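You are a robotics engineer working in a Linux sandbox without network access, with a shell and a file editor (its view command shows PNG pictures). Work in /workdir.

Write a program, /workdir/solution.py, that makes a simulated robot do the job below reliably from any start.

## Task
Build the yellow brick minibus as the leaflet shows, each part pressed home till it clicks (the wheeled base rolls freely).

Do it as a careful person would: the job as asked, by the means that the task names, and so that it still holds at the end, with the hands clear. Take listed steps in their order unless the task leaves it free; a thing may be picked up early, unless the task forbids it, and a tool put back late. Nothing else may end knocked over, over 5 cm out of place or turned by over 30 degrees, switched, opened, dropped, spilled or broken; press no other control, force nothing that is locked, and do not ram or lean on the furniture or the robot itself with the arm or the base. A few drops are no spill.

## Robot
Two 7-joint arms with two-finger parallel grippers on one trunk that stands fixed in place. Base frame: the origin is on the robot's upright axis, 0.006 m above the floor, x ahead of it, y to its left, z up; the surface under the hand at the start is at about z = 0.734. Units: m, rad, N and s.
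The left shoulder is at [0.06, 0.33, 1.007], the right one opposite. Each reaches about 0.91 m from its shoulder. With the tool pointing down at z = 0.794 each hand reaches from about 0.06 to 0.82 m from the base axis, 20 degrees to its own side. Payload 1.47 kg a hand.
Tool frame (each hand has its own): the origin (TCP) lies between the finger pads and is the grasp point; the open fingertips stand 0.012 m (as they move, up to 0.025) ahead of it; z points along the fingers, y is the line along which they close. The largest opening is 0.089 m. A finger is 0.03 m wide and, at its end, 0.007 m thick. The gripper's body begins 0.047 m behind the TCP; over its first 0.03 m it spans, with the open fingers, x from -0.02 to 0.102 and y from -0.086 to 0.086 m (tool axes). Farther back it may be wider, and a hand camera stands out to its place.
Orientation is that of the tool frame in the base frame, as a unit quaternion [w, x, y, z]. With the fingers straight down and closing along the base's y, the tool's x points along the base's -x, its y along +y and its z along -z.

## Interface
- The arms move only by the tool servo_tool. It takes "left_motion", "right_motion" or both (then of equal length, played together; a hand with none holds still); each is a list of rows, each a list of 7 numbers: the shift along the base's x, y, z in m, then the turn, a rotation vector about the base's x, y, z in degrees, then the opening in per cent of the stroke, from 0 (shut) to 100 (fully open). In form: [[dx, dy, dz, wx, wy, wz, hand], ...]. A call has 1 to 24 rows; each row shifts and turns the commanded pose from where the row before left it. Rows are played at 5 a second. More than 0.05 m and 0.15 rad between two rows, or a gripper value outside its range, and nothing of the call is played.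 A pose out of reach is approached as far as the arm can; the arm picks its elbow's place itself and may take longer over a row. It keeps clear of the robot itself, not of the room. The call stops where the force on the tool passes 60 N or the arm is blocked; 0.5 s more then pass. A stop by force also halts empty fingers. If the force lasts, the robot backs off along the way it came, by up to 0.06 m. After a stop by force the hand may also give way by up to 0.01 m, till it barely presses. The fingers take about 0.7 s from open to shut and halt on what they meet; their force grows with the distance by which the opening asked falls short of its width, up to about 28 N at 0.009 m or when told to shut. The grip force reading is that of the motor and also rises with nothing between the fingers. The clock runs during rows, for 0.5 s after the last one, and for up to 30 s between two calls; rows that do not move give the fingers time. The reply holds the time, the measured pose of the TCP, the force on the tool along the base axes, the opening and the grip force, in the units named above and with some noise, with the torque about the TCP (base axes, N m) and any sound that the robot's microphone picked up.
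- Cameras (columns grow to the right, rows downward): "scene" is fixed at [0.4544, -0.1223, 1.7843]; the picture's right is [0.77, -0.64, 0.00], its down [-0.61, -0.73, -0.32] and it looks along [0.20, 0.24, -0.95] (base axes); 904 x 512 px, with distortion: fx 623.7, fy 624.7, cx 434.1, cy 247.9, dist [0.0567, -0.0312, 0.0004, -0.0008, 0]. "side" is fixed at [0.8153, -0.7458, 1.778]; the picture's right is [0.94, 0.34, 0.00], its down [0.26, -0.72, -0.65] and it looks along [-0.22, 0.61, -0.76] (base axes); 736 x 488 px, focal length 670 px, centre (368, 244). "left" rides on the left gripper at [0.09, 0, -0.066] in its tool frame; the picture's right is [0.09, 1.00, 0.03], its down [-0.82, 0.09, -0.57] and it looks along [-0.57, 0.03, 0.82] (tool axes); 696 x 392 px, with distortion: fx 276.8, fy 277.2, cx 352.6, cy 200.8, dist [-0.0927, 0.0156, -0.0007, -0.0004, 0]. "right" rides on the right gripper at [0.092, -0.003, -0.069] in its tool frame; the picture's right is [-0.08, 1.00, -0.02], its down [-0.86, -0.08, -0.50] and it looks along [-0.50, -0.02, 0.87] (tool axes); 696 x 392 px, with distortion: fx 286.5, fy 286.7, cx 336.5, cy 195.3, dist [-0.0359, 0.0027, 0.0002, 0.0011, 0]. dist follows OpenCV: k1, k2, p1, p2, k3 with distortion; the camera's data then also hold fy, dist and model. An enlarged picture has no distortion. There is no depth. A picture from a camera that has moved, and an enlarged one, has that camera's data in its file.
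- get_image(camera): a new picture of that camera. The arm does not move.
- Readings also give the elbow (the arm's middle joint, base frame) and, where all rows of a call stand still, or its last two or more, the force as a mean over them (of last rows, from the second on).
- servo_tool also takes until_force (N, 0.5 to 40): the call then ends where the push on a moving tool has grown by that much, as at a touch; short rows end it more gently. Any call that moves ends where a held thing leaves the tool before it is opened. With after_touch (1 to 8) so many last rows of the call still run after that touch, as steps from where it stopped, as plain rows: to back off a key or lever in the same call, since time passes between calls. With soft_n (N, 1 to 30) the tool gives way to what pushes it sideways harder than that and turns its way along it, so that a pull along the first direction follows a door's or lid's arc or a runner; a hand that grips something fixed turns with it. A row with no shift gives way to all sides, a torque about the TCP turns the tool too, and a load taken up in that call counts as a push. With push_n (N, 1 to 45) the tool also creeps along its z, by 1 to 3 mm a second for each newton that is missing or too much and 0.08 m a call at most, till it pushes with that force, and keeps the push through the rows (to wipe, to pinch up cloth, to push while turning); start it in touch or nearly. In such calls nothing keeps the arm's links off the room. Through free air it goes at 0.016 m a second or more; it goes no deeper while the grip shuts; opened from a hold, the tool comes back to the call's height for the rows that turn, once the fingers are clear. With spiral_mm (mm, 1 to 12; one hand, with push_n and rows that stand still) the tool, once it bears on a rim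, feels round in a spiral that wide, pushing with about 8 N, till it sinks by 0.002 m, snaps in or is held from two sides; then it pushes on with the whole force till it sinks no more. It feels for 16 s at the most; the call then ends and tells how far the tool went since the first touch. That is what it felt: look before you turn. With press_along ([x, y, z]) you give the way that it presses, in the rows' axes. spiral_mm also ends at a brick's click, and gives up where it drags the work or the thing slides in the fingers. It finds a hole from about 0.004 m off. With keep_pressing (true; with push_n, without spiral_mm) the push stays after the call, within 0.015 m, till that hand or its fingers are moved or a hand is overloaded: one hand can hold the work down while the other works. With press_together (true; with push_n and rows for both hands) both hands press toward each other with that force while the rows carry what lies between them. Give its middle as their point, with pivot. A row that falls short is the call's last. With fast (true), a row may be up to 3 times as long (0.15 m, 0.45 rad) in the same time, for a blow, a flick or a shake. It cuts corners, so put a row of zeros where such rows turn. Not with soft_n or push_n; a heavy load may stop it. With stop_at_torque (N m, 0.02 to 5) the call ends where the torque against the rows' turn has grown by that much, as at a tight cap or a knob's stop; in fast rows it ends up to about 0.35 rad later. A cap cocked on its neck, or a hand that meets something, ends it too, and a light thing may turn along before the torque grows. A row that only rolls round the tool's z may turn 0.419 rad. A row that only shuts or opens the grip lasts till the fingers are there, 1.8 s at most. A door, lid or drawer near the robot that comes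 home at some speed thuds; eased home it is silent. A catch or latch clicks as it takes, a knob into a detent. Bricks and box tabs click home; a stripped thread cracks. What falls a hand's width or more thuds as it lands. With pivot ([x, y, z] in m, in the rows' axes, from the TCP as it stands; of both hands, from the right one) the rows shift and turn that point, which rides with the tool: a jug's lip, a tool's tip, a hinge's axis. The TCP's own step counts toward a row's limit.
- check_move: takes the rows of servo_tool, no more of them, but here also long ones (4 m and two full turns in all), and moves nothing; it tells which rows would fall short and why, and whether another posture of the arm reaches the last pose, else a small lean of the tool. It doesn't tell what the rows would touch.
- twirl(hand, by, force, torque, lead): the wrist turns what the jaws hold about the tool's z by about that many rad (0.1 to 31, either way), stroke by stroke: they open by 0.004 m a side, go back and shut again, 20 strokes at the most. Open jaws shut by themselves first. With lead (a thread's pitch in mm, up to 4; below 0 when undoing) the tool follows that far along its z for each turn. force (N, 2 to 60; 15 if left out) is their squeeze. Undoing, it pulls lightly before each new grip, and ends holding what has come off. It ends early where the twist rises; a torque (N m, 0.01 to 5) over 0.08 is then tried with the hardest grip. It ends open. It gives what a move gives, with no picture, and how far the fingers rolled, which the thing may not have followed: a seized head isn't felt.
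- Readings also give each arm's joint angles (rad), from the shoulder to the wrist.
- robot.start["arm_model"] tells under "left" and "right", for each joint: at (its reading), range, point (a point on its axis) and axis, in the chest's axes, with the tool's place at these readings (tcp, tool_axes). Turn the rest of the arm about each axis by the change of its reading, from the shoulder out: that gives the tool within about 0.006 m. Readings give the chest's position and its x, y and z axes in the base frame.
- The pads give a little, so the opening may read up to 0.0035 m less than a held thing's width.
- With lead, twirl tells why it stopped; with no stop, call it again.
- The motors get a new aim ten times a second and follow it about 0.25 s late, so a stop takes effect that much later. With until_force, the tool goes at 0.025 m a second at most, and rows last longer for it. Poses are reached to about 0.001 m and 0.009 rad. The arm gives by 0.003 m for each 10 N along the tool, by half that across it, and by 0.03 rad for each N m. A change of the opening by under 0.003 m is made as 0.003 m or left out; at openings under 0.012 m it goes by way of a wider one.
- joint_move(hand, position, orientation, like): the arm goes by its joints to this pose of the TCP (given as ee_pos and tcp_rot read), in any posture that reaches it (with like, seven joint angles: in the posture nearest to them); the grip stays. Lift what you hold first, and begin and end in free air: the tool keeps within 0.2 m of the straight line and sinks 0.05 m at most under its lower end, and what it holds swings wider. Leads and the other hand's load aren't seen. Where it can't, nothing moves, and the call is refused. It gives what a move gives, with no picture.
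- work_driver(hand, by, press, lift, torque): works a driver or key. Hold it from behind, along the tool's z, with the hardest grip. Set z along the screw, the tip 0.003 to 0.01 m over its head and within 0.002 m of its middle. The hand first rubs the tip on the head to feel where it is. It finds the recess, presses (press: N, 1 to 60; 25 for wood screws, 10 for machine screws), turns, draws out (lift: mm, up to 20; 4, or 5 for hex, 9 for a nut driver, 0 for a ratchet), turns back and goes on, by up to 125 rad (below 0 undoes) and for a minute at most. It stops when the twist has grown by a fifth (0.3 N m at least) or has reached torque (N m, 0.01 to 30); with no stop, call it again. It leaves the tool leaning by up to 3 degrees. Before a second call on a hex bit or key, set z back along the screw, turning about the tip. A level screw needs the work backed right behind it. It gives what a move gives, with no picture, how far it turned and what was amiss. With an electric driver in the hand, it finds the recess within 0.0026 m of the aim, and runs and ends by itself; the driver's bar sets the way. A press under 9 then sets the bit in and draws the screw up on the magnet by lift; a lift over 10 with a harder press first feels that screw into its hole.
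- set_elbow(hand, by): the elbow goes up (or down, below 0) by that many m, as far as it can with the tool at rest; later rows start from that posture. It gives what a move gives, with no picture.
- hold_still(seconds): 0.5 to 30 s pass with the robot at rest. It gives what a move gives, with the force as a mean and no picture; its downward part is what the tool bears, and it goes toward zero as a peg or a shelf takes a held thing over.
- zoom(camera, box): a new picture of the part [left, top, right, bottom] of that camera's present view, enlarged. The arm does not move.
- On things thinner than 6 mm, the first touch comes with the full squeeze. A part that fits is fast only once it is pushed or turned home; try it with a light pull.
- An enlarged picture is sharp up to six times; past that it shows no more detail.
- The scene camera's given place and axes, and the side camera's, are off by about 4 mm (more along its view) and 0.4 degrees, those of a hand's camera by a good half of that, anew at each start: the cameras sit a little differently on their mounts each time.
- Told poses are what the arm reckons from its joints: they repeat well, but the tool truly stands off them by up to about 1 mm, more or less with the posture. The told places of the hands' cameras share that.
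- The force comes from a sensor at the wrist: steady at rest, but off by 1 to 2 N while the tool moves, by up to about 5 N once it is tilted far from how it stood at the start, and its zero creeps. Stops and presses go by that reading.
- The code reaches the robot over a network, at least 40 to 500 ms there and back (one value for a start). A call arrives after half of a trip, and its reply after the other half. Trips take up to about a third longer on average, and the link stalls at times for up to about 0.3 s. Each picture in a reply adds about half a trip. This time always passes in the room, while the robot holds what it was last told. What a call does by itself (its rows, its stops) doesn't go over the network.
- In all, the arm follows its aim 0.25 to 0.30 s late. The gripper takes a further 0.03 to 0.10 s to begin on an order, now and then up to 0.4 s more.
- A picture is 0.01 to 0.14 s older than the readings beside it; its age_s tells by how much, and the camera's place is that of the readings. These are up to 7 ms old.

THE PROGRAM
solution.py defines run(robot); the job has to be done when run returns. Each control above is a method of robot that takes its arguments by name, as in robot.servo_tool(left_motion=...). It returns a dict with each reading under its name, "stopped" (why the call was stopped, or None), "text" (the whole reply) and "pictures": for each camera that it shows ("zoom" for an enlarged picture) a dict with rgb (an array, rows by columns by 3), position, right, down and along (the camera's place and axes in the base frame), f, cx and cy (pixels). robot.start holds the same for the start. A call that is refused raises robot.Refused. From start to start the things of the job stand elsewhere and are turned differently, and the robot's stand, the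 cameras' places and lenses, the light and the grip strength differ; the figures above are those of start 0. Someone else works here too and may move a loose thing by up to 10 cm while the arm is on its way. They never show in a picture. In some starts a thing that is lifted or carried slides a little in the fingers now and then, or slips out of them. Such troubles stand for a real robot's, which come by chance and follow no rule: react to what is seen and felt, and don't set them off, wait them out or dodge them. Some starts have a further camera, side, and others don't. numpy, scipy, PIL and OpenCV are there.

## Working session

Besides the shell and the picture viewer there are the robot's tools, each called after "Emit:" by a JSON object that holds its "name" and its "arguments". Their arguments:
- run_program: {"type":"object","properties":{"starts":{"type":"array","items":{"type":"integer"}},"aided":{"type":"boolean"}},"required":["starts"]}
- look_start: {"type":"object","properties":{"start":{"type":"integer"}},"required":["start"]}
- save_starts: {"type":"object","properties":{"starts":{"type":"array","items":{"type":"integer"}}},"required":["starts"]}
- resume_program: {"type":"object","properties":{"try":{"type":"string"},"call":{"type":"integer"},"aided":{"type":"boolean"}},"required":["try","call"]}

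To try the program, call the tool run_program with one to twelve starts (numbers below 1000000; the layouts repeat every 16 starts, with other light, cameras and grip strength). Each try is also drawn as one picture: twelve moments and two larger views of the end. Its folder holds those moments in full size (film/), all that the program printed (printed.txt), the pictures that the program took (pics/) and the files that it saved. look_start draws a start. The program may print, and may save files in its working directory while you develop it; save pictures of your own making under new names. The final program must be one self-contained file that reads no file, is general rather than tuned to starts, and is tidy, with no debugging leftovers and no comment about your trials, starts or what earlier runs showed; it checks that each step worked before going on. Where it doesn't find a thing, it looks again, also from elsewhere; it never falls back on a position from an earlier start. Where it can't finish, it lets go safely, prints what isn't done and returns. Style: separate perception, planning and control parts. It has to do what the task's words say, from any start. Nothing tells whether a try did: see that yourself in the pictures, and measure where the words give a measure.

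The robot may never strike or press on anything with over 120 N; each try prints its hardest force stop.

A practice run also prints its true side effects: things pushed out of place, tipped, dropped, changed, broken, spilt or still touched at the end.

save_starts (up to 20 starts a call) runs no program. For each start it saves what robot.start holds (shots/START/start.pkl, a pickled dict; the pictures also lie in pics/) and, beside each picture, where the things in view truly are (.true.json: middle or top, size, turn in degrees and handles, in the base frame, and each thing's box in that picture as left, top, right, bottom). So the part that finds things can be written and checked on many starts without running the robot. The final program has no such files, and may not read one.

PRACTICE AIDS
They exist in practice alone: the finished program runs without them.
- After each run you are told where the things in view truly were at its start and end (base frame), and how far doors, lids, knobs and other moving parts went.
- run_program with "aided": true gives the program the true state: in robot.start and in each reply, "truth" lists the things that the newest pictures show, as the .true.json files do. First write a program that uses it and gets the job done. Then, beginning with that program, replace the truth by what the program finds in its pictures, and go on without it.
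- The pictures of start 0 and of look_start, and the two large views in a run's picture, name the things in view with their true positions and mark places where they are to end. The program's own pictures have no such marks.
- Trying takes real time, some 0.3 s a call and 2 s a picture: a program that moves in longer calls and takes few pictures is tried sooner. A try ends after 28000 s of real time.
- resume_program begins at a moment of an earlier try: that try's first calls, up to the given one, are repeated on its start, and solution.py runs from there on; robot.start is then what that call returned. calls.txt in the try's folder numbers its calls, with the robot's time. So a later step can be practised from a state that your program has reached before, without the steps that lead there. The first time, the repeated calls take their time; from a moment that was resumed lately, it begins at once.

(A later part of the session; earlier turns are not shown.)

```bash
cd /workdir; cat dev/p1_model.py dev/p2_see.py
```

```text
"""Builds the yellow brick minibus of the leaflet on its wheeled base.

The scene camera finds the parts. The base is set down where both arms reach it, and each hand
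camera is calibrated on it. Every part is then looked at closely, picked up, lined up with its
studs by the hand camera, pressed home and checked.
"""
import itertools
from dataclasses import dataclass, field
from functools import cached_property, lru_cache

import cv2
import numpy as np
from scipy.optimize import least_squares
from scipy.spatial.transform import Rotation

# ======================================================================================
# Geometry
# ======================================================================================

MM = 0.001
DEG = np.pi / 180
X, Y, Z = np.eye(3)


def turn(vector):
    """The rotation matrix of a rotation vector."""
    return Rotation.from_rotvec(vector).as_matrix()


def turn_vector(matrix):
    return Rotation.from_matrix(matrix[:3, :3]).as_rotvec()


def pose(position=(0, 0, 0), rotation=np.eye(3)):
    matrix = np.eye(4)
    matrix[:3, :3], matrix[:3, 3] = rotation, position
    return matrix


def from_twist(twist):
    return pose(twist[:3], turn(twist[3:]))


def to_twist(matrix):
    return np.r_[matrix[:3, 3], turn_vector(matrix)]


def inverse(matrix):
    return np.linalg.inv(matrix)


def apply(matrix, points):
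    return np.asarray(points) @ matrix[:3, :3].T + matrix[:3, 3]


def raised(matrix, height):
    return pose(height * Z) @ matrix


def length(vectors):
    return np.linalg.norm(vectors, axis=-1)


def unit(vectors):
    return vectors / (length(vectors)[..., None] + 1e-12)


def wrap(angle):
    return (angle + np.pi) % (2 * np.pi) - np.pi


def heading(matrix):
    """The direction of a frame's x axis, seen from above."""
    return np.arctan2(matrix[1, 0], matrix[0, 0])


def grid(*axes):
    return np.stack(np.meshgrid(*axes, indexing="ij"), -1).reshape(-1, len(axes))


def span(half, step):
    """Values from -half to half, zero among them."""
    count = int(round(half / step))
    return np.arange(-count, count + 1) * step


@dataclass
class Solid:
    """A convex body: the points with normals @ point <= offsets."""
    normals: np.ndarray
    offsets: np.ndarray

    @staticmethod
    def box(low, high):
        return Solid(np.vstack([np.eye(3), -np.eye(3)]), np.r_[high, -np.asarray(low)])

    @staticmethod
    def post(centre, radius, bottom, top, sides=8):
        angles = np.arange(sides) * 2 * np.pi / sides
        walls = np.c_[np.cos(angles), np.sin(angles), 0 * angles]
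        return Solid(np.vstack([walls, Z, -Z]), np.r_[walls[:, :2] @ centre + radius, top, -bottom])

    def cut(self, normal, point):
        return Solid(np.vstack([self.normals, normal]), np.r_[self.offsets, normal @ point])

    def moved(self, matrix):
        normals = self.normals @ matrix[:3, :3].T
        return Solid(normals, self.offsets + normals @ matrix[:3, 3])

    def distance(self, points):
        """How far points are outside at least; below zero inside."""
        return (points @ self.normals.T - self.offsets).max(-1)

    def hides(self, points, rays):
        rate = rays @ self.normals.T
        reach = (self.offsets - 0.1 * MM - points @ self.normals.T) / np.where(rate == 0, 1e-9, rate)
        return np.where(rate >= 0, reach, np.inf).min(1) > np.where(rate < 0, reach, 0).max(1)


# ======================================================================================
# The kit and its leaflet
# ======================================================================================

PITCH = 16 * MM
LEVEL = 19.2 * MM
PLAY = 0.25 * MM
STUD_RADIUS, STUD_BORE, STUD_HEIGHT = 4.6 * MM, 2.95 * MM, 4.15 * MM
SLOPE_LIP = 7 * MM
WINDOW_JAMB, WINDOW_SILL = 4.6 * MM, 6.4 * MM
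PLATE, DECK = 10.6 * MM, 32 * MM            # the base plate's thickness; its top over the table
THIN = 20 * MM                              # a grip across a single row of studs is narrower
AXLE = 49 * MM                              # from the base's middle
TRAY_FLOOR, TRAY_RIM, TRAY_WALL = 4 * MM, 16 * MM, 6 * MM


@dataclass(frozen=True)
class Kind:
    """A sort of part. Its frame lies in its middle, x along it and z along its studs."""
    name: str
    colour: str
    form: str
    columns: int
    rows: int
    height: float
    symmetry: int = 2

    @cached_property
    def half(self):
        return np.array([self.columns * PITCH / 2 - PLAY, self.rows * PITCH / 2 - PLAY, self.height / 2])

    @cached_property
    def cells(self):
        return grid(*[(np.arange(n) - (n - 1) / 2) * PITCH for n in (self.columns, self.rows)])

    @cached_property
    def studs(self):
        return self.cells[self.cells[:, 1] < 0] if self.form == "slope" else self.cells

    @cached_property
    def likenesses(self):
        """The turns that leave the part as it is."""
        return [pose(rotation=turn(Z * 2 * np.pi * k / self.symmetry)) for k in range(self.symmetry)]


BASE = Kind("wheeled base", "grey", "plate", 8, 4, PLATE)
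YELLOW = Kind("yellow brick", "yellow", "brick", 4, 2, LEVEL)
WHITE = Kind("white brick", "white", "brick", 4, 2, LEVEL)
SLOPE = Kind("yellow slope", "yellow", "slope", 4, 2, LEVEL, symmetry=1)
WIDE_WINDOW = Kind("wide window", "blue", "window", 4, 1, 2 * LEVEL)
SMALL_WINDOW = Kind("small window", "blue", "window", 2, 1, 2 * LEVEL)
ROUND = Kind("orange round brick", "orange", "round", 2, 2, LEVEL, symmetry=4)


@dataclass(frozen=True)
class Step:
    """A part's place on the base: its middle in columns (from the rear), rows and levels."""
    title: str
    kind: Kind
    column: float
    row: float
    level: int
    angle: float = -90 * DEG

    @cached_property
    def seat(self):
        height = PLATE / 2 + self.level * LEVEL + self.kind.height / 2
        return pose([(self.column - 3.5) * PITCH, (self.row - 1.5) * PITCH, height], turn(Z * self.angle))


LEAFLET = (
    Step("right floor brick", YELLOW, 1.5, 0.5, 0, angle=0),
    Step("left floor brick", YELLOW, 1.5, 2.5, 0, angle=0),
    Step("white floor brick", WHITE, 4.5, 1.5, 0),
    Step("bonnet", SLOPE, 6.5, 1.5, 0),
    Step("rear window", WIDE_WINDOW, 0, 1.5, 1),
    Step("right side window", SMALL_WINDOW, 2.5, 0, 1, angle=0),
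    Step("left side window", SMALL_WINDOW, 2.5, 3, 1, angle=0),
    Step("windscreen", WIDE_WINDOW, 5, 1.5, 1),
    Step("rear roof brick", YELLOW, 0.5, 1.5, 3),
    Step("white roof brick", WHITE, 2.5, 1.5, 3),
    Step("front roof brick", YELLOW, 4.5, 1.5, 3),
    Step("roof light", ROUND, 4.5, 1.5, 4),
)


@dataclass(eq=False)
class Thing:
    """A part where it was seen. Quality is how well its edges showed, evidence how many did."""
    kind: Kind
    pose: np.ndarray
    quality: float = 0.0
    evidence: float = 0.0

    @property
    def position(self):
        return self.pose[:3, 3]

    @property
    def upright(self):
        return self.pose[2, 2] > 0.8


@dataclass
class Shape:
    """Points along a body's edges, with the edge's way and the two faces that meet in it."""
    points: np.ndarray
    tangents: np.ndarray
    faces: np.ndarray
    solids: list

    def moved(self, matrix):
        rotation = matrix[:3, :3].T
        return Shape(apply(matrix, self.points), self.tangents @ rotation, self.faces @ rotation,
                     [solid.moved(matrix) for solid in self.solids])

    def only(self, chosen):
        return Shape(self.points[chosen], self.tangents[chosen], self.faces[chosen], self.solids)

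    def thinned(self, count):
        return self.only(np.random.default_rng(0).permutation(len(self.points))[:count])

    def seen_from(self, eye, screens=()):
        rays = unit(eye - self.points)
        shown = np.flatnonzero(np.einsum("nij,nj->ni", self.faces, rays).max(1) > 0.08)
        for solid in [*screens, *self.solids]:
            shown = shown[~solid.hides(self.points[shown], rays[shown])]
        return self.only(shown)


def straight_edge(start, end, *faces):
    start, end = np.array(start), np.array(end)
    count = max(2, int(length(end - start) / (2 * MM)))
    return [(start + (end - start) * (k + 0.5) / count, unit(end - start), faces) for k in range(count)]


def round_edge(centre, radius, count, cap=None, outward=1):
    spokes = [turn(Z * 2 * np.pi * (k + 0.5) / count) @ X for k in range(count)]
    return [(centre + radius * spoke, np.cross(Z, spoke), (outward * spoke, spoke if cap is None else cap))
            for spoke in spokes]


def prism_edges(half_length, profile):
    """The edges of a body along x whose cross-section has these (y, z) corners, anticlockwise."""
    corners = [np.array([0, y, z]) for y, z in profile]
    sides = list(zip(corners, corners[1:] + corners[:1]))
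    normals = [np.cross(unit(end - start), X) for start, end in sides]
    edges = []
    for k, (start, end) in enumerate(sides):
        edges += straight_edge(start - half_length * X, start + half_length * X, normals[k - 1], normals[k])
        for way in (X, -X):
            edges += straight_edge(start + half_length * way, end + half_length * way, way, normals[k])
    return edges, Solid(np.array([*normals, X, -X]),
                        np.r_[[n @ c for n, c in zip(normals, corners)], half_length, half_length])


@lru_cache(None)
def shape_of(kind):
    """A part's shape; the first of its solids is its body without the studs."""
    a, b, h = kind.half
    if kind.form == "round":
        edges = round_edge(h * Z, a, 48, Z) + round_edge(-h * Z, a, 48, -Z)
        body = Solid.post(np.zeros(2), a - 0.2 * MM, -h, h, 24)
    else:
        front = [(b, SLOPE_LIP - h), (0, h)] if kind.form == "slope" else [(b, h)]
        edges, body = prism_edges(a, [(-b, -h), (b, -h), *front, (-b, h)])
    if kind.form == "window":
        x, z = a - WINDOW_JAMB, h - WINDOW_SILL
        for side, sign in itertools.product((1, -1), repeat=2):
            edges += straight_edge((-x, side * b, sign * z), (x, side * b, sign * z), side * Y, side * Y)
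            edges += straight_edge((sign * x, side * b, -z), (sign * x, side * b, z), side * Y, side * Y)
    solids = [body]
    for stud in kind.studs:
        top = np.r_[stud, h + STUD_HEIGHT]
        edges += round_edge(top, STUD_RADIUS, 14, Z) + round_edge(top, STUD_BORE, 12, Z, outward=-1)
        edges += round_edge(np.r_[stud, h], STUD_RADIUS + 0.1 * MM, 14)
        solids.append(Solid.post(stud, 0.9 * STUD_RADIUS, h, h + STUD_HEIGHT))
    return Shape(*map(np.array, zip(*edges)), solids)


@lru_cache(None)
def bus_shape(steps):
    """The shape of the base with these steps built on it."""
    shapes = [shape_of(step.kind).moved(step.seat) for step in reversed(steps)] + [shape_of(BASE)]
    blocks = [shape.solids[0] for shape in shapes]
    whole = Shape(np.vstack([shape.points for shape in shapes]), np.vstack([shape.tangents for shape in shapes]),
                  np.vstack([shape.faces for shape in shapes]),
                  blocks + [stud for shape in shapes for stud in shape.solids[1:]])
    return whole.only(np.min([block.distance(whole.points + 0.3 * MM * Z) for block in blocks], 0) > -0.2 * MM)


def bodies(steps, bus):
    return [shape_of(step.kind).solids[0].moved(bus @ step.seat) for step in steps]


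def resting_turns(kind):
    """The ways in which a part can lie on a level top, upright first."""
    quarter = np.pi / 2
    ways = [0 * X, quarter * X, 2 * quarter * X]
    ways += {"round": [], "slope": [quarter * Y, -quarter * Y]}.get(kind.form, [quarter * Y])
    return [turn(way) for way in ways]


def underside(kind, rotation):
    """How far a part, turned so, reaches below its middle."""
    return DECK - PLATE / 2 if kind is BASE else -(shape_of(kind).points @ rotation[2, :3]).min()


# ======================================================================================
# Perception
# ======================================================================================

TINTS = {"orange": (-20, 32, 0.45), "yellow": (22, 68, 0.5), "green": (75, 185, 0.24), "blue": (180, 260, 0.42)}
GOOD_MATCH, CLEAR_MATCH = 0.33, 0.55


class Picture:
    """An undistorted picture. Its pose is the told one, put right by the camera's mount error."""

    def __init__(self, data, mount):
        axes = Rotation.from_matrix(np.c_[data["right"], data["down"], data["along"]]).as_matrix()
        self.rgb = np.ascontiguousarray(data["rgb"]).astype(np.float32)
        self.told = pose(data["position"], axes)
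        self.pose = self.told @ mount
        self.eye = self.pose[:3, 3]
        self.focal = float(data["f"])
        self.centre = np.array([data["cx"], data["cy"]]) - 0.5
        self.size = np.array(self.rgb.shape[1::-1])
        self._fields, self._masks = {}, {}

    def local(self, points):
        return (points - self.eye) @ self.pose[:3, :3]

    def project(self, points):
        local = self.local(points)
        return self.centre + self.focal * local[..., :2] / np.maximum(local[..., 2:], 1e-4)

    def margin(self, points):
        """How far inside the picture points lie, in pixels."""
        pixels = self.project(points)
        return np.minimum(pixels, self.size - 1 - pixels).min(-1)

    def scale(self, point):
        """Pixels for each metre at this point."""
        return self.focal / max(self.local(point)[2], 0.02)

    def read(self, image, points):
        """An image's values where these points show; zero outside."""
        pixels = np.clip(np.rint(self.project(points)), 0, self.size - 1).astype(int)
        values = image[pixels[..., 1], pixels[..., 0]]
        values[self.margin(points) < 0] = 0
        return values

    def directions(self, points, tangents):
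        local, along = self.local(points), tangents @ self.pose[:3, :3]
        return unit(along[..., :2] * local[..., 2:] - local[..., :2] * along[..., 2:])

    @cached_property
    def smooth(self):
        return cv2.GaussianBlur(self.rgb, (0, 0), 0.7)

    def edge_field(self, shrink):
        """Edge strength (0 to 1) and twice the edge's direction, as complex numbers."""
        if shrink not in self._fields:
            image = cv2.resize(self.rgb, None, fx=shrink, fy=shrink, interpolation=cv2.INTER_AREA)
            gx, gy = (cv2.Scharr(image, -1, *order) / 32 for order in ((1, 0), (0, 1)))
            energy = (gx * gx + gy * gy).sum(2) + (1.5 + 0.025 * length(image)) ** 2
            parts = np.dstack([(gy * gy - gx * gx).sum(2), -2 * (gx * gy).sum(2)]) / energy[..., None]
            parts = cv2.GaussianBlur(parts, (0, 0), 0.7)
            self._fields[shrink] = np.pad((parts[..., 0] + 1j * parts[..., 1])[1:-1, 1:-1], 1)
        return self._fields[shrink]

    def mask(self, colour):
        if colour not in self._masks:
            self._masks[colour] = colour_mask(self.rgb, colour)
        return self._masks[colour]


def colour_mask(rgb, colour):
    hue, saturation, _ = cv2.split(cv2.cvtColor(cv2.GaussianBlur(rgb, (0, 0), 1.2) + 2, cv2.COLOR_RGB2HSV))
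    if colour not in TINTS:
        return saturation < 0.5
    first_hue, last_hue, least_saturation = TINTS[colour]
    return ((hue - first_hue) % 360 < last_hue - first_hue) & (saturation > least_saturation)


def scan(picture, shape, rotations, centres, density=1.2 / MM):
    """How well a shape's edges show (-1 to 1), for each rotation and each of some close centres."""
    middle = centres.mean(0)
    shrink = min(1.0, 2 ** (np.round(2 * np.log2(density / picture.scale(middle))) / 2))
    edges = picture.edge_field(shrink)
    back = np.swapaxes(rotations, 1, 2)
    points = shape.points @ back
    rays = unit((picture.eye - middle - points) @ rotations)
    facing = np.einsum("kij,rkj->rki", shape.faces, rays).max(2) > 0.08
    ways = picture.directions(middle + points, shape.tangents @ back)
    weights = (facing * (ways[..., 0] - 1j * ways[..., 1]) ** 2).astype(np.complex64)
    lens = shrink * np.array([[picture.focal, 0, 0], [0, picture.focal, 0], [*(picture.centre + 0.5), 1 / shrink]])
    offsets = (points @ picture.pose[:3, :3] @ lens).astype(np.float32)
    origins = (picture.local(centres) @ lens).astype(np.float32)
    u, v, depth = (origins[None, :, None, k] + offsets[:, None, :, k] for k in range(3))
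    index = (np.clip(v / depth, 0, edges.shape[0] - 1).astype(np.int32) * edges.shape[1]
             + np.clip(u / depth, 0, edges.shape[1] - 1).astype(np.int32))
    return (edges.take(index) @ weights[..., None])[..., 0].real / np.maximum(facing.sum(1), 1)[:, None]


def edge_offsets(picture, pixels, normals, spread):
    """How far along its normal an edge lies from each pixel, and how sure that is."""
    stride = max(0.5, spread / 5)
    steps = span(3 * spread + 2, stride)
    lines = pixels[:, None] + steps[None, :, None] * normals[:, None]
    sideways = (normals[:, ::-1] * [1, -1])[:, None]
    profile = np.mean([cv2.remap(picture.smooth, (lines + k * sideways).astype(np.float32), None,
                                 cv2.INTER_LINEAR, borderMode=cv2.BORDER_REPLICATE) for k in (-1.3, 0, 1.3)], 0)
    slope = length(profile[:, 2:] - profile[:, :-2]) / np.sqrt(2 * stride)
    before, here, after = slope[:, :-2], slope[:, 1:-1], slope[:, 2:]
    peak = (here > before) & (here >= after)
    places = steps[2:-2] + peak * stride / 2 * (before - after) / np.minimum(before - 2 * here + after, -1e-6)
    contrast = (here / (1.5 + 0.025 * length(profile[:, 2:-2]))) ** 2
    weights = peak * contrast / (1 + contrast) * np.exp(-0.5 * (places / spread) ** 2)
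    total = weights.sum(1)
    return (weights * places).sum(1) / (total + 1e-9), total / (total + 0.3)


def shown_edges(picture, shape, place, screens=()):
    back = inverse(place)
    shape = shape.only(picture.margin(apply(place, shape.points)) > 3)
    return shape.seen_from(apply(back, picture.eye), [screen.moved(back) for screen in screens])


def fit(picture, shape, guess, doubt, screens=(), reach=1.0 * MM):
    """Draws a shape onto the picture's edges, from a pose that is off by about `reach` at most.

    Doubt is how far the guess may be off, along and about the shape's own axes. Gives the pose,
    how well the edges match there, and how many of them are in view.
    """
    place, scale = guess, picture.scale(guess[:3, 3])
    stiffness = np.diag(1 / np.square(doubt))
    for turn_number, spread in enumerate(np.geomspace(reach, 0.2 * MM, 10)):
        if turn_number % 5 == 0:
            edges = shown_edges(picture, shape, place, screens)
            if len(edges.points) < 25:
                return guess, 0.0, 0
        points = apply(place, edges.points)
        local = picture.local(points)
        normals = picture.directions(points, edges.tangents @ place[:3, :3].T)[:, ::-1] * [-1, 1]
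        offsets, weights = edge_offsets(picture, picture.project(points), normals, max(0.8, spread * scale))
        pull = np.c_[normals, -(normals * local[:, :2]).sum(1) / local[:, 2]] * picture.focal / local[:, 2:]
        pull = pull @ picture.pose[:3, :3].T @ place[:3, :3]
        jacobian = np.c_[pull, np.cross(edges.points, pull)]
        weighted = jacobian.T * weights / 4
        strain = stiffness @ to_twist(inverse(guess) @ place)
        place = place @ from_twist(np.linalg.solve(weighted @ jacobian + stiffness, weighted @ offsets - strain))
    quality = scan(picture, edges, place[None, :3, :3], place[None, :3, 3], density=2.5 / MM)[0, 0]
    return place, float(quality), len(edges.points)


def fit_firmly(picture, shape, guess, doubt, screens=(), hop=PITCH):
    """Fits till the pose settles, and makes sure that it is not a whole stud off."""
    best = fit(picture, shape, guess, doubt, screens, 1.3 * MM)
    for _ in range(3):
        place, quality, _ = best
        if quality < 0.7 * GOOD_MATCH:
            break
        hops = apply(place, hop * np.array([0 * X, X, -X, Y, -Y]))
        edges = shown_edges(picture, shape, place, screens)
        scores = np.array([scan(picture, edges, place[None, :3, :3], centre[None])[0, 0] for centre in hops])
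        settled = length(place[:3, 3] - guess[:3, 3]) < 1.5 * MM
        scores[0] *= 0.9 if settled else 1.0
        if settled and (hop == 0 or scores.argmax() == 0):
            break
        guess = pose(hops[scores.argmax()], place[:3, :3])
        other = fit(picture, shape, guess, doubt, screens)
        if other[1] <= quality:
            break
        best = other
    return best


def colour_match(picture, kind, place, screens=()):
    """Whether a part shows in its colour (0 to 1); glare may wash out most of a tint."""
    edges = shape_of(kind).points
    points = apply(place, 0.8 * edges[np.abs(edges[:, 2]) <= kind.half[2] + 1e-6])
    shown = picture.margin(points) > 0
    for screen in screens:
        shown &= ~screen.hides(points, unit(picture.eye - points))
    share = picture.read(picture.mask(kind.colour), points[shown]).mean() if shown.any() else 0.0
    return float(np.interp(share, (0.05, 0.3) if kind.colour in TINTS else (0.5, 0.8), (0, 1)))


def overlap(first, second):
    """Whether two sightings claim the same room."""
    if length(first.position - second.position) > length(first.kind.half) + length(second.kind.half):
        return False
    for one, other in ((first, second), (second, first)):
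        points = apply(one.pose, grid(*[np.linspace(-1, 1, 4)] * 3) * (one.kind.half - 5 * MM))
        points[:, 2] = other.position[2]
        if shape_of(other.kind).solids[0].moved(other.pose).distance(points).min() < 0:
            return True
    return False


def likely_middles(picture, kind, scale):
    """Where in a picture the middle of such a part may lie."""
    window = (int(PITCH * scale) | 1,) * 2
    filled = cv2.morphologyEx(picture.mask(kind.colour).astype(np.float32), cv2.MORPH_CLOSE, np.ones(window))
    likely = cv2.blur(filled, window) > 0.4
    if kind.colour not in TINTS:
        light = picture.rgb.min(2)
        near, around = (cv2.blur(light, (int(size * scale) | 1,) * 2) for size in (0.02, 0.12))
        busy = cv2.blur(np.abs(picture.edge_field(1.0)), (int(0.032 * scale) | 1,) * 2)
        likely &= (busy > 0.1) & (near > 1.08 * around if kind.colour == "white" else near < 1.5 * around)
    return likely


def sweep(picture, shape, rotations, centres):
    """The likeliest poses of a shape among many centres, patch by patch, each with its score."""
    hints = []
    patches = np.unique(centres[:, :2] // (24 * MM), axis=0, return_inverse=True)[1].ravel()
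    for patch in np.unique(patches):
        close = centres[patches == patch]
        scores = scan(picture, shape, rotations, close)
        for _ in range(2):
            r, c = np.unravel_index(scores.argmax(), scores.shape)
            hints.append((pose(close[c], rotations[r]), float(scores[r, c])))
            scores[:, length(close - close[c]) < 10 * MM] = -1
    return hints


def share_out(pictures, low, high, floor_at):
    """Spots on the floor between two corners, grouped by the picture that shows them best."""
    places = grid(*[np.arange(a, b, 2 * MM) for a, b in zip(low, high)])
    spots = np.c_[places, floor_at(places)]
    choices = np.argmax([picture.margin(spots + LEVEL * Z) for picture in pictures], 0)
    return [(picture, spots[choices == k]) for k, picture in enumerate(pictures) if (choices == k).any()]


def detect(pictures, kinds, low, high, floor_at, screens=(), known=(), toppled=False):
    """Finds parts of these kinds between two corners on the table, the best seen first."""
    hints = []
    for kind, (picture, spots) in itertools.product(kinds, share_out(pictures, low, high, floor_at)):
        likely = likely_middles(picture, kind, picture.scale(spots.mean(0)))
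        sample = shape_of(kind).thinned(220)
        for way, resting in enumerate(resting_turns(kind)[:None if toppled and kind is not BASE else 1]):
            angles = np.arange(0, 2 * np.pi / (1 if way else kind.symmetry), 2.8 * MM / length(kind.half))
            centres = spots + Z * underside(kind, resting)
            hints += [(Thing(kind, *hint), picture) for hint in
                      sweep(picture, sample, turn(np.outer(angles, Z)) @ resting, centres[picture.read(likely, centres)])]
    sightings, tried = [], []
    for hint, picture in sorted(hints, key=lambda pair: -pair[0].quality):
        if hint.quality < GOOD_MATCH / 2:
            break
        rivals = [other for other in tried if other.kind is hint.kind and overlap(hint, other)]
        if len(rivals) > 3 or rivals and hint.quality < 0.7 * rivals[0].quality:
            continue
        tried.append(hint)
        upward = np.abs(hint.pose[2, :3])
        doubt = np.r_[10 * MM - 7 * MM * upward, 0.5 * DEG + 5 * DEG * upward]
        place, quality, count = fit_firmly(picture, shape_of(hint.kind), hint.pose, doubt, screens)
        quality *= colour_match(picture, hint.kind, place, screens)
        if quality > GOOD_MATCH:
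            sightings.append(Thing(hint.kind, place, quality, quality ** 2 * np.sqrt(count)))
    found = []
    for thing in sorted(sightings, key=lambda thing: -thing.evidence):
        if not any(overlap(thing, other) for other in [*known, *found]):
            found.append(thing)
    return found
```

```bash
cd /workdir; cat dev/p3_table.py dev/p4_plan.py
```

```text
@dataclass
class Tray:
    pose: np.ndarray
    half: np.ndarray

    def outside(self, places):
        """How far places (x, y) lie outside the tray; below zero within it."""
        local = (np.asarray(places)[..., :2] - self.pose[:2, 3]) @ self.pose[:2, :2]
        return (np.abs(local) - self.half).max(-1)

    def solids(self, table):
        block = Solid.box([*-self.half, table - 0.1], [*self.half, table + TRAY_RIM])
        walls = [block.cut(-way, way * np.r_[self.half - TRAY_WALL, 0]) for way in (X, -X, Y, -Y)]
        return [solid.moved(self.pose) for solid in walls]


class TableMap:
    """A picture laid flat on a level plane, with the table's own colour made grey."""
    CELL = 2 * MM
    LOW, HIGH = np.array([0.2, -0.8]), np.array([1.15, 0.8])

    def __init__(self, picture, height):
        axes = [np.arange(a, b, self.CELL) for a, b in zip(self.LOW, self.HIGH)]
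        points = grid(*axes, [height]).reshape(len(axes[0]), len(axes[1]), 3)
        rgb = cv2.remap(picture.smooth, picture.project(points).astype(np.float32), None, cv2.INTER_LINEAR) + 4
        self.height, self.places = height, points[..., :2]
        self.shown = (picture.margin(points) > 3) & (rgb.max(2) > 5)
        tints = (rgb / rgb.mean(2, keepdims=True))[self.shown]
        usual = np.median(tints, 0)
        for radius in (0.15, 0.1, 0.06):
            usual = np.median(np.vstack([tints[length(tints - usual) < radius], usual]), 0)
        self.rgb = rgb / usual

    def patches(self, mask, least_area):
        """The outlines of a mask's patches in the base frame, the largest first."""
        outlines = cv2.findContours(mask, cv2.RETR_EXTERNAL, cv2.CHAIN_APPROX_NONE)[0]
        large = [outline for outline in outlines if cv2.contourArea(outline) * self.CELL ** 2 > least_area]
        return [(self.LOW + outline[:, 0, ::-1] * self.CELL).astype(np.float32)
                for outline in sorted(large, key=cv2.contourArea, reverse=True)]

    def trays(self):
        green = (self.rgb[..., 1] > 1.13 * self.rgb[..., ::2].max(2)).astype(np.uint8)
        boxes = map(cv2.minAreaRect, self.patches(cv2.morphologyEx(green, cv2.MORPH_OPEN, np.ones((3, 3))), 0.02))
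        return [Tray(pose([*middle, 0], turn(Z * angle * DEG)), np.array(size) / 2)
                for middle, size, angle in boxes if 0.15 < min(size) and max(size) < 0.45]

    def clutter(self, base):
        """Edges of some length, but for those of the base."""
        shade = cv2.GaussianBlur(np.log(self.rgb + 20), (0, 0), 1.0)
        edges = cv2.Canny(np.clip(90 * (shade - 3), 0, 255).astype(np.uint8), 22, 50, L2gradient=True)
        edges[length(self.places - base[:2]) < 0.115] = 0
        _, labels, sizes, _ = cv2.connectedComponentsWithStats(edges)
        return ((sizes[labels, cv2.CC_STAT_AREA] > 15) & (edges > 0)).astype(np.uint8)

    def beside(self, trays):
        return np.min([tray.outside(self.places) for tray in trays] + [np.ones(self.shown.shape)], 0)

    def bare_places(self, trays, base):
        """Places on the bare table round the base, and how much room each of them has."""
        free = self.shown & (self.clutter(base) == 0) & (self.beside(trays) > 0)
        room = cv2.distanceTransform(free.astype(np.uint8), cv2.DIST_L2, 5) * self.CELL
        labels = cv2.connectedComponents((room > 0.04).astype(np.uint8))[1]
        bare = ((labels == labels.flat[length(self.places - base[:2]).argmin()]) & (labels > 0))[::4, ::4]
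        return self.places[::4, ::4][bare], room[::4, ::4][bare]

    def leaflet(self, trays, base):
        """The printed card that leans back behind the base, as solids."""
        behind = (self.places[..., 0] > base[0] + 0.05) & (np.abs(self.places[..., 1] - base[1]) < 0.4)
        printed = self.clutter(base) * (behind & (self.beside(trays) > 0.02))
        for operation, size in ((cv2.MORPH_CLOSE, 39), (cv2.MORPH_OPEN, 25)):
            printed = cv2.morphologyEx(printed, operation, np.ones((size, size)))
        solids = []
        for outline in self.patches(printed, 0.015)[:1]:
            foot = cv2.convexHull(outline[outline[:, 0] < outline[:, 0].min() + 0.15])[:, 0]
            sides = unit(np.roll(foot, -1, 0) - foot)[:, ::-1] * [1, -1]
            sides *= np.sign((sides * (foot - foot.mean(0))).sum(1))[:, None]
            normals = unit(np.c_[sides, 0.25 * (sides[:, 0] < -0.8)])
            solids.append(Solid(normals, (normals * np.c_[foot, np.full(len(foot), self.height)]).sum(1) + 0.015))
        return solids


def track(picture, shape, guess, shifts, turns, doubt, screens=(), hop=0.0):
    """Finds a shape near a guess, among these shifts and turns (base frame) about its middle."""
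    edges = shown_edges(picture, shape, guess, screens).thinned(300)
    if len(edges.points) < 25:
        return guess, 0.0
    rotations, centres = turn(turns) @ guess[:3, :3], guess[:3, 3] + shifts
    scores = scan(picture, edges, rotations, centres, density=1.5 / MM)
    r, c = np.unravel_index(scores.argmax(), scores.shape)
    return fit_firmly(picture, shape, pose(centres[c], rotations[r]), doubt, screens, hop)[:2]


def track_bus(picture, steps, guess, screens=(), slack=1.0):
    shifts = grid(span(22 * MM * slack, 1.5 * MM), span(9 * MM * slack, 1.5 * MM), [0]) @ guess[:3, :3].T
    turns = np.outer(span(6 * DEG * slack, 1.5 * DEG), Z)
    doubt = [5 * MM] * 3 + [2 * DEG] * 3
    return track(picture, bus_shape(steps), guess, shifts, turns, doubt, screens, PITCH * (slack >= 1))


def find_bus(pictures, steps, low, high, floor_at, screens=()):
    """Finds the partly built bus anywhere between two corners; gives its pose and its match."""
    sample = bus_shape(steps).seen_from(10 * Z).thinned(250)
    rotations = turn(np.outer(np.arange(0, 360, 2.5) * DEG, Z))
    hints = []
    for picture, spots in share_out(pictures, low, high, floor_at):
        window = (int(0.06 * picture.scale(spots.mean(0))) | 1,) * 2
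        busy = cv2.blur(np.abs(picture.edge_field(1.0)), window) > 0.08
        centres = spots + Z * underside(BASE, np.eye(3))
        hints += [(*hint, picture) for hint in sweep(picture, sample, rotations, centres[picture.read(busy, centres)])]
    hints.sort(key=lambda hint: -hint[1])
    return max((track_bus(picture, steps, place, screens) for place, _, picture in hints[:8]),
               key=lambda result: result[1], default=(None, 0.0))


def follow_bus(picture, steps, guess, screens=(), slack=1.0):
    """Finds the bus near where it was, or else a little farther off."""
    near = track_bus(picture, steps, guess, screens, slack)
    far = track_bus(picture, steps, guess, screens, 2.5) if near[1] < CLEAR_MATCH else near
    return far if far[1] > near[1] + 0.05 else near


def track_held(picture, kind, guess, tool, screens=(), slack=1.0):
    """Finds the part between the fingers, where it can slide along the pads and swing about them."""
    slide = span(7.5 * MM * slack, 1.5 * MM)
    shifts = grid(slide, [0], slide) @ tool[:3, :3].T
    spins = span(10 * DEG * slack, 5 * DEG) if kind.form == "round" else [0]
    turns = grid([0], span(15 * DEG * slack, 3 * DEG), spins) @ tool[:3, :3].T
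    return track(picture, shape_of(kind), guess, shifts, turns, [4 * MM] * 3 + [3 * DEG] * 3, screens)


def follow_held(picture, kind, guess, tool, width, screens=()):
    """Finds the held part; that it has slid is only believed where this matches clearly better.

    Seen end on, a thin part does not show how far off it is, so it keeps its height in the fingers.
    """
    place, quality = track_held(picture, kind, guess, tool, screens, 0.3)
    for slack in (1.0, 2.0):
        if quality < CLEAR_MATCH + 0.1:
            other = track_held(picture, kind, guess, tool, screens, slack)
            if other[1] > max(quality + 0.08, CLEAR_MATCH - 0.05):
                place, quality = other
    ray, axis = unit(place[:3, 3] - picture.eye), guess[:3, 2]
    kept = place[:3, 3] + ray * ((guess[:3, 3] - place[:3, 3]) @ axis) / (ray @ axis)
    if width < THIN and length(kept - place[:3, 3]) < 5 * MM and length(kept - guess[:3, 3]) < 2 * MM:
        doubt = [4 * MM, 4 * MM, 0.01 * MM] + [3 * DEG] * 3
        place = fit(picture, shape_of(kind), pose(kept, place[:3, :3]), doubt, screens, 0.5 * MM)[0]
    return place, quality


def track_seated(picture, step, bus, screens=()):
    """Finds a part on its seat or a little above it."""
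    shifts = np.outer(np.arange(0, 5, 0.7) * MM, Z)
    return track(picture, shape_of(step.kind), bus @ step.seat, shifts, np.zeros((1, 3)),
                 [2 * MM] * 3 + [2 * DEG] * 3, screens)


def solve_mount(sightings):
    """A hand camera's mount error and the base's pose, from (told camera pose, base in camera) pairs."""
    first = sightings[0][0] @ sightings[0][1]
    noise = np.array([0.3 * MM] * 3 + [0.2 * DEG] * 3)

    def misfit(values):
        mount, base = from_twist(values[:6]), first @ from_twist(values[6:])
        errors = [to_twist(inverse(base) @ told @ mount @ seen) / noise for told, seen in sightings]
        return np.r_[np.ravel(errors), values[:3] / (4 * MM), values[3:6] / (0.4 * DEG), base[:2, 2] / (0.15 * DEG)]

    result = least_squares(misfit, np.zeros(12), loss="soft_l1", x_scale=1e-3)
    return from_twist(result.x[:6]), first @ from_twist(result.x[6:]), float(np.sqrt(np.mean(result.fun ** 2)))


# ======================================================================================
# Planning
# ======================================================================================

STROKE = 88.7 * MM
PAD_HALF = 15 * MM
POINT_DOWN = np.diag([1.0, -1.0, -1.0])
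HAND_EYE = np.array([0.09, 0, -0.067])
RELEASE_GAP = 3 * MM
IMPOSSIBLE = 1000.0
REGRASP_COST = 8.0


@dataclass
class World:
    """What is known of the table and the things on it."""
    table: float = 0.738
    bus: np.ndarray = None
    built: tuple = ()
    loose: list = field(default_factory=list)
    trays: list = field(default_factory=list)
    leaflet: list = field(default_factory=list)
    bare: np.ndarray = None
    room: np.ndarray = None

    def floor_at(self, places):
        inside = sum((tray.outside(places) < 0 for tray in self.trays), np.zeros(np.shape(places)[:-1]))
        return self.table + TRAY_FLOOR * (inside > 0)

    def wanted(self):
        return [step.kind for step in LEAFLET if step not in self.built]

    def obstacles(self, near, but=None, with_bus=True):
        solids = [wall for tray in self.trays for wall in tray.solids(self.table)] + self.leaflet
        solids += [solid.moved(thing.pose) for thing in self.loose if thing is not but for solid in bulk_of(thing.kind)]
        if with_bus:
            solids += [solid.moved(self.bus) for solid in bus_bulk(self.built)]
        return [solid for solid in solids if solid.distance(near) < 0.2]

    def skyline(self, start, end):
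        """The height of the tallest thing that may stand along a way."""
        way = np.linspace(start[:2], end[:2], 20)
        top = self.table + TRAY_FLOOR + 2 * LEVEL + STUD_HEIGHT
        for thing in self.loose + [Thing(step.kind, self.bus @ step.seat) for step in self.built]:
            if length(way - thing.position[:2]).min() < 0.16:
                top = max(top, apply(thing.pose, shape_of(thing.kind).points)[:, 2].max())
        return top


@lru_cache(None)
def bulk_of(kind):
    """A part as an obstacle: its body, and a slab round its studs."""
    top = kind.half[2]
    return [shape_of(kind).solids[0], Solid.box([*kind.studs.min(0) - STUD_RADIUS, 0],
                                                [*kind.studs.max(0) + STUD_RADIUS, top + STUD_HEIGHT])]


def bus_bulk(steps):
    return bulk_of(BASE) + [solid.moved(step.seat) for step in steps for solid in bulk_of(step.kind)]


def fingertip(opening):
    """How far the fingertips stand ahead of the TCP: they swing forward as the fingers shut."""
    swing = 0.0355 - (STROKE - opening) / 2
    return np.sqrt(0.055 ** 2 - swing ** 2) - 0.030


def finger_blocks(inner, outer):
    """The corners of the boxes that the fingers fill between two openings (tool frame)."""
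    tip = max(fingertip(inner), fingertip(outer))
    blocks = [((-PAD_HALF, inner / 2, tip - 0.044), (PAD_HALF, outer / 2 + 0.007, tip)),
              ((-0.013, inner / 2, tip - 0.044), (0.013, outer / 2 + 0.013, tip - 0.010)),
              ((-0.020, inner / 2 + 0.003, -0.047), (0.020, outer / 2 + 0.032, tip - 0.042))]
    return blocks + [((x0, -y1, z0), (x1, -y0, z1)) for (x0, y0, z0), (x1, y1, z1) in blocks]


@lru_cache(None)
def hand_points(inner, outer):
    """Points that fill the fingers, the gripper's body, its camera and the wrist (tool frame)."""
    def fill(low, high, step):
        return grid(*[np.linspace(a, b, int((b - a) / step) + 2) for a, b in zip(low, high)])

    body = [((-0.025, -0.086, -0.08), (0.025, 0.086, -0.047)), ((0.06, -0.025, -0.11), (0.12, 0.025, -0.047)),
            ((-0.06, -0.06, -0.25), (0.06, 0.06, -0.08))]
    steps = [7 * MM, 9 * MM, 15 * MM] * 2 + [0.04, 0.03, 0.07]
    return np.vstack([fill(*block, step) for block, step in zip(finger_blocks(inner, outer) + body, steps)])


def finger_screens(tool, opening):
    """The fingers as solids that hide things from the hand's camera, and the edges that sink into the pads."""
    spare = np.array([1.5 * MM, 0, 1.5 * MM])
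    return [Solid.box(low - spare, high + spare).moved(tool)
            for low, high in finger_blocks(opening - 2 * MM, opening + 3 * MM)]


def clearance(points, solids):
    return min([solid.distance(points).min() for solid in solids], default=1.0)


def bearing(shoulder, place):
    return np.arctan2(place[1] - shoulder[1], place[0] - shoulder[0])


def wrist_angle(shoulder, tool):
    """The hand's turn from the middle of its range, where its camera is on the far side."""
    return wrap(heading(tool) - bearing(shoulder, tool[:3, 3]))


def hand_down(shoulder, place, angle=0.0, lean=0.0):
    """A tool pose at this wrist angle; a lean lifts the camera and tips the fingers toward it."""
    return pose(place, turn(Z * (bearing(shoulder, place) + angle)) @ POINT_DOWN @ turn(Y * lean))


def strain(shoulder, tool):
    """A cost that grows as the arm nears full stretch or its wrist nears the end of its range."""
    axis = tool[:3, 2]
    back = shoulder - (tool[:3, 3] - 0.247 * axis)
    stretch = length(back - 0.076 * unit(back - axis * (back @ axis)))
    return (np.interp(stretch, [0.15, 0.22, 0.54, 0.595, 0.612, 0.62, 1], [IMPOSSIBLE, 0, 0, 1, 8, 100, 9000])
            + np.interp(abs(wrist_angle(shoulder, tool)) / DEG, [0, 95, 130, 145, 150], [0, 0.4, 2, 12, IMPOSSIBLE]))


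@dataclass(eq=False)
class Grasp:
    """A way to hold a part: the tool's pose in the part's frame and the width between the pads."""
    tool: np.ndarray
    width: float
    cost: float


def grasp_at(angle, offset, tip_height, width, cost, lean=0.0, roll=0.0):
    rotation = turn(Z * angle) @ turn(X * roll) @ POINT_DOWN @ turn(Y * lean)
    tips = turn(Z * angle) @ [offset + 6 * MM * np.tan(lean), 0, tip_height + PAD_HALF * abs(np.sin(lean))]
    return Grasp(pose(tips - fingertip(width) * rotation[:, 2], rotation), width, cost + 3 * abs(lean) + 40 * abs(roll))


@lru_cache(None)
def grasps_of(kind):
    """The ways to take an upright part from above."""
    if kind is BASE:
        return [grasp_at(angle, 0, -8 * MM, 2 * kind.half[1], 0, lean * DEG, roll * DEG)
                for angle, lean, roll in itertools.product((0, np.pi), (0, 15, 28, 40), (0, 7, -7))]
    grasps = []
    heights = (7, 13, 22, 29) if kind.form == "window" else (3.5, 6.5, 10, 13.5)
    for angle in np.arange(0, 360, 22.5 if kind.form == "round" else 90):
        breadth, reach = kind.half[:2] if angle % 180 == 0 else kind.half[1::-1]
        by_lip = kind.form == "slope" and angle % 180 == 0
        offsets = [0] if kind.form == "round" else span(max(breadth - 10 * MM, 14 * MM), 7 * MM)
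        for offset, height, lean in itertools.product(offsets, [2] if by_lip else heights, (0, 14, 26, 38)):
            cost = 40 * abs(offset) + 3 * (height * MM / kind.height) ** 2 + 3 * by_lip
            grasps.append(grasp_at(angle * DEG, offset, height * MM - kind.half[2], 2 * reach, cost, lean * DEG))
    return grasps


def studs_of(kind, place):
    """The feet of a part's studs."""
    return apply(place, np.c_[kind.studs, np.full(len(kind.studs), kind.half[2])])


def studs_under(step, studs):
    """Those of these studs that enter a part (bus frame)."""
    sockets = apply(step.seat, np.c_[step.kind.cells, np.full(len(step.kind.cells), -step.kind.half[2])])
    return studs[length(studs[:, None] - sockets).min(1) < MM]


@lru_cache(None)
def bearing_studs(step):
    return studs_under(step, np.vstack([studs_of(BASE, np.eye(4))] + [studs_of(s.kind, s.seat) for s in LEAFLET]))


def bearing_point(step):
    return bearing_studs(step).mean(0)


def uppermost(steps):
    """Those of these steps on which none of the others stands."""
    return [step for step in steps if not any(len(studs_under(other, studs_of(step.kind, step.seat))) for other in steps)]


def seat_offset(step, bus, part):
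    """How far a part is shifted and turned from its seat, where it bears on the studs (bus frame)."""
    point = pose(bearing_point(step))
    return min((to_twist(inverse(bus @ point) @ part @ inverse(step.seat @ likeness) @ point)
                for likeness in step.kind.likenesses), key=lambda twist: length(twist[3:]))


def tips_bus(step):
    """Whether a part is pressed on behind the rear axle, so that the front has to be held down."""
    return bearing_point(step)[0] < -AXLE


def is_at_rear(world, shoulder):
    return shoulder[1] * world.bus[1, 0] < 0


def plan_brace(world, shoulder):
    """The pose in which shut fingers, leaning in from the front, rest on the bus's foremost top studs."""
    studs = np.vstack([studs_of(step.kind, step.seat) for step in world.built])
    x, _, z = studs[np.argmax(studs[:, 0] + studs[:, 2])]
    options = []
    for sign in (1, -1):
        rotation = turn(Y * 40 * DEG) @ turn(Z * sign * 90 * DEG) @ POINT_DOWN
        edge = min((rotation @ [0, y, fingertip(0)] for y in (7 * MM, -7 * MM)), key=lambda corner: corner[2])
        options.append(world.bus @ pose([x, 0, z + STUD_HEIGHT] - edge, rotation))
    return min(options, key=lambda tool: strain(shoulder, tool))


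@dataclass
class Seating:
    """A way to set a held part on, and how hard the hand can press it without its sliding."""
    cost: float
    seat: np.ndarray
    force: float


def plan_seating(world, step, shoulder, hold, width):
    """The best way to set a part on with this hold (the tool in the part's frame)."""
    options = []
    along = apply(inverse(hold), shape_of(step.kind).points)[:, 0]
    pinch = np.clip([along.min(), along.max()], -PAD_HALF, PAD_HALF)
    bulk = bus_bulk(world.built)
    for likeness in step.kind.likenesses:
        seat = step.seat @ likeness
        tool = seat @ hold
        margin = clearance(apply(tool, hand_points(width, width + 2 * RELEASE_GAP)), bulk)
        lever = length((apply(tool, [pinch.mean(), 0, fingertip(width) - 6 * MM]) - bearing_point(step))[:2])
        marks = apply(seat, np.outer(np.linspace(-1, 1, 5), step.kind.half * Z))
        hidden = np.any([solid.hides(marks, unit(apply(tool, HAND_EYE) - marks)) for solid in bulk[2::2]], 0).mean()
        cost = (np.interp(margin / MM, [0, 0.8, 2], [IMPOSSIBLE, 5, 0]) + np.interp(lever / MM, [2, 6, 14, 25], [0, 4, 6, 12])
                + np.interp(np.ptp(pinch) / MM, [8, 15], [10, 0]) + strain(shoulder, world.bus @ tool)
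                + np.interp(np.arcsin(tool[2, 0]) / DEG, [-25, -15, -5, 5, 28, 45], [30, 4, 0, 0, 2, 12])
                + 2 * (width < THIN) + 3 * hidden)
        if tips_bus(step) and (tool[0, 0] > -0.5 or tool[0, 2] < -0.2 or not is_at_rear(world, shoulder)):
            cost += IMPOSSIBLE
        options.append(Seating(cost, seat, min(7 * len(bearing_studs(step)), 31 / np.hypot(1, lever / (8 * MM)))))
    return min(options, key=lambda option: option.cost)


def plan_thumb(world, step, shoulder):
    """The pose in which shut fingers stand on the studs of a part that is home."""
    studs = studs_of(step.kind, step.seat)
    top = np.clip(bearing_point(step), studs.min(0), studs.max(0)) + (STUD_HEIGHT + fingertip(0)) * Z
    others = bus_bulk([other for other in world.built if other is not step])
    tools = [pose(top, turn(Z * angle * DEG) @ POINT_DOWN) for angle in ([180] if tips_bus(step) else [0, 90, 180, 270])]
    return world.bus @ min(tools, key=lambda tool: strain(shoulder, world.bus @ tool)
                           + np.interp(clearance(apply(tool, hand_points(0, 0)), others) / MM, [0, 4], [20, 0]))


@dataclass
class Pick:
    cost: float
    thing: Thing
    side: str
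    grasp: Grasp
    opening: float
    direct: bool

    @property
    def tool(self):
        return self.thing.pose @ self.grasp.tool


def plan_pick(world, things, shoulders, step=None, shunned=()):
    """The best way to pick up one of these things; direct if it can be seated as it is held."""
    options = []
    for thing, (side, shoulder) in itertools.product(things, shoulders.items()):
        later = [other for other in LEAFLET if other is not step and other not in world.built]
        spare = 1.5 * (is_at_rear(world, shoulder) and any(tips_bus(other) and other.kind is thing.kind for other in later))
        for grasp in grasps_of(thing.kind):
            tool = thing.pose @ grasp.tool
            failures = sum(np.abs(to_twist(inverse(other) @ tool) / ([0.012] * 3 + [0.2] * 3)).max() < 1 for other in shunned)
            crossing = 20 * max(0, -np.sign(shoulder[1]) * thing.position[1] - 0.1)
            options.append((grasp.cost + strain(shoulder, tool) + 8 * failures + crossing + spare, thing, side, grasp))
    obstacles = {thing: world.obstacles(thing.position, thing, thing.kind is not BASE) for thing in things}
    best = None
    for cost, thing, side, grasp in sorted(options, key=lambda option: option[0]):
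        if cost >= (best.cost if best else IMPOSSIBLE):
            break
        seating = plan_seating(world, step, shoulders[side], grasp.tool, grasp.width).cost if step else 0.0
        cost += min(seating, REGRASP_COST)
        for gap in (9 * MM, 5 * MM, 3 * MM, 2 * MM):
            points = apply(thing.pose @ grasp.tool, hand_points(grasp.width, grasp.width + 2 * gap))
            margin = min(gap, clearance(points, obstacles[thing]))
            total = cost + np.interp(margin / MM, [-4, 0, 1, 2, 3, 5, 9], [200, 30, 9, 3.5, 1.5, 0.3, 0])
            if best is None or total < best.cost:
                best = Pick(total, thing, side, grasp, grasp.width + 2 * gap, seating < REGRASP_COST)
    return best


def plan_work_spot(world, shoulders):
    """Where the base is best built on: on bare table in easy reach of both arms, rolling crosswise."""
    far = np.max([length(world.bare - shoulder[:2]) for shoulder in shoulders.values()], 0)
    cost = np.interp(far, [0.45, 0.55, 0.6, 0.66, 1.5], [0, 0.3, 1.3, 8, 300])
    cost += np.interp(world.room, [0, 0.08, 0.1, 0.13, 0.2], [100, 8, 2, 0.3, 0])
    cost += np.interp(world.bare[:, 0], [0.3, 0.45], [1.5, 0])
    return world.bare[cost.argmin()]


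def plan_free_spot(world, shoulders, near):
    """A bare place in easy reach of these arms where a part can be put down and taken anew."""
    room = np.min([world.room, Tray(world.bus, np.array([0.075, 0.055])).outside(world.bare)]
                  + [length(world.bare - thing.position[:2]) - 0.04 for thing in world.loose], 0)
    cost = np.interp(room, [-0.1, 0.05, 0.09], [300, 10, 0]) + 3 * length(world.bare - near[:2])
    for shoulder in shoulders:
        cost += np.interp(length(world.bare - shoulder[:2]), [0, 0.3, 0.38, 0.55, 0.65, 1.5], [300, 5, 0, 0, 5, 300])
    return world.bare[cost.argmin()]


def plan_sidestep(step, built):
    """A small shift (bus frame) that keeps a part clear of its neighbours on the way down."""
    points = apply(step.seat, shape_of(step.kind).points) + 2 * STUD_HEIGHT * Z
    shifts = 2.5 * MM * np.array([0 * X, X, -X, Y, -Y])
    return max(shifts, key=lambda shift: round(min(2 * MM, clearance(points + shift, bus_bulk(built))), 4))


def plan_path(shoulder, start, goal, stride):
    """Tool poses along a straight way, with the wrist turning the way round that it can."""
    angles = [wrist_angle(shoulder, tool) for tool in (start, goal)]
    tilts = [turn_vector(inverse(hand_down(shoulder, tool[:3, 3], angle)) @ tool)
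             for tool, angle in zip((start, goal), angles)]
    swing = wrap(bearing(shoulder, goal[:3, 3]) - bearing(shoulder, start[:3, 3])) + angles[1] - angles[0]
    rows = max(length(goal[:3, 3] - start[:3, 3]) / stride, (abs(swing) + length(tilts[1] - tilts[0])) / 0.11)
    speeds = np.ones(int(rows) + 1) if rows < 2 else np.r_[0.5, np.ones(int(rows)), 0.5]
    path = []
    for share in np.cumsum(speeds) / speeds.sum():
        place, angle, tilt = (a + (b - a) * share for a, b in ((start[:3, 3], goal[:3, 3]), angles, tilts))
        path.append(hand_down(shoulder, place, angle) @ pose(rotation=turn(tilt)))
    return path
```

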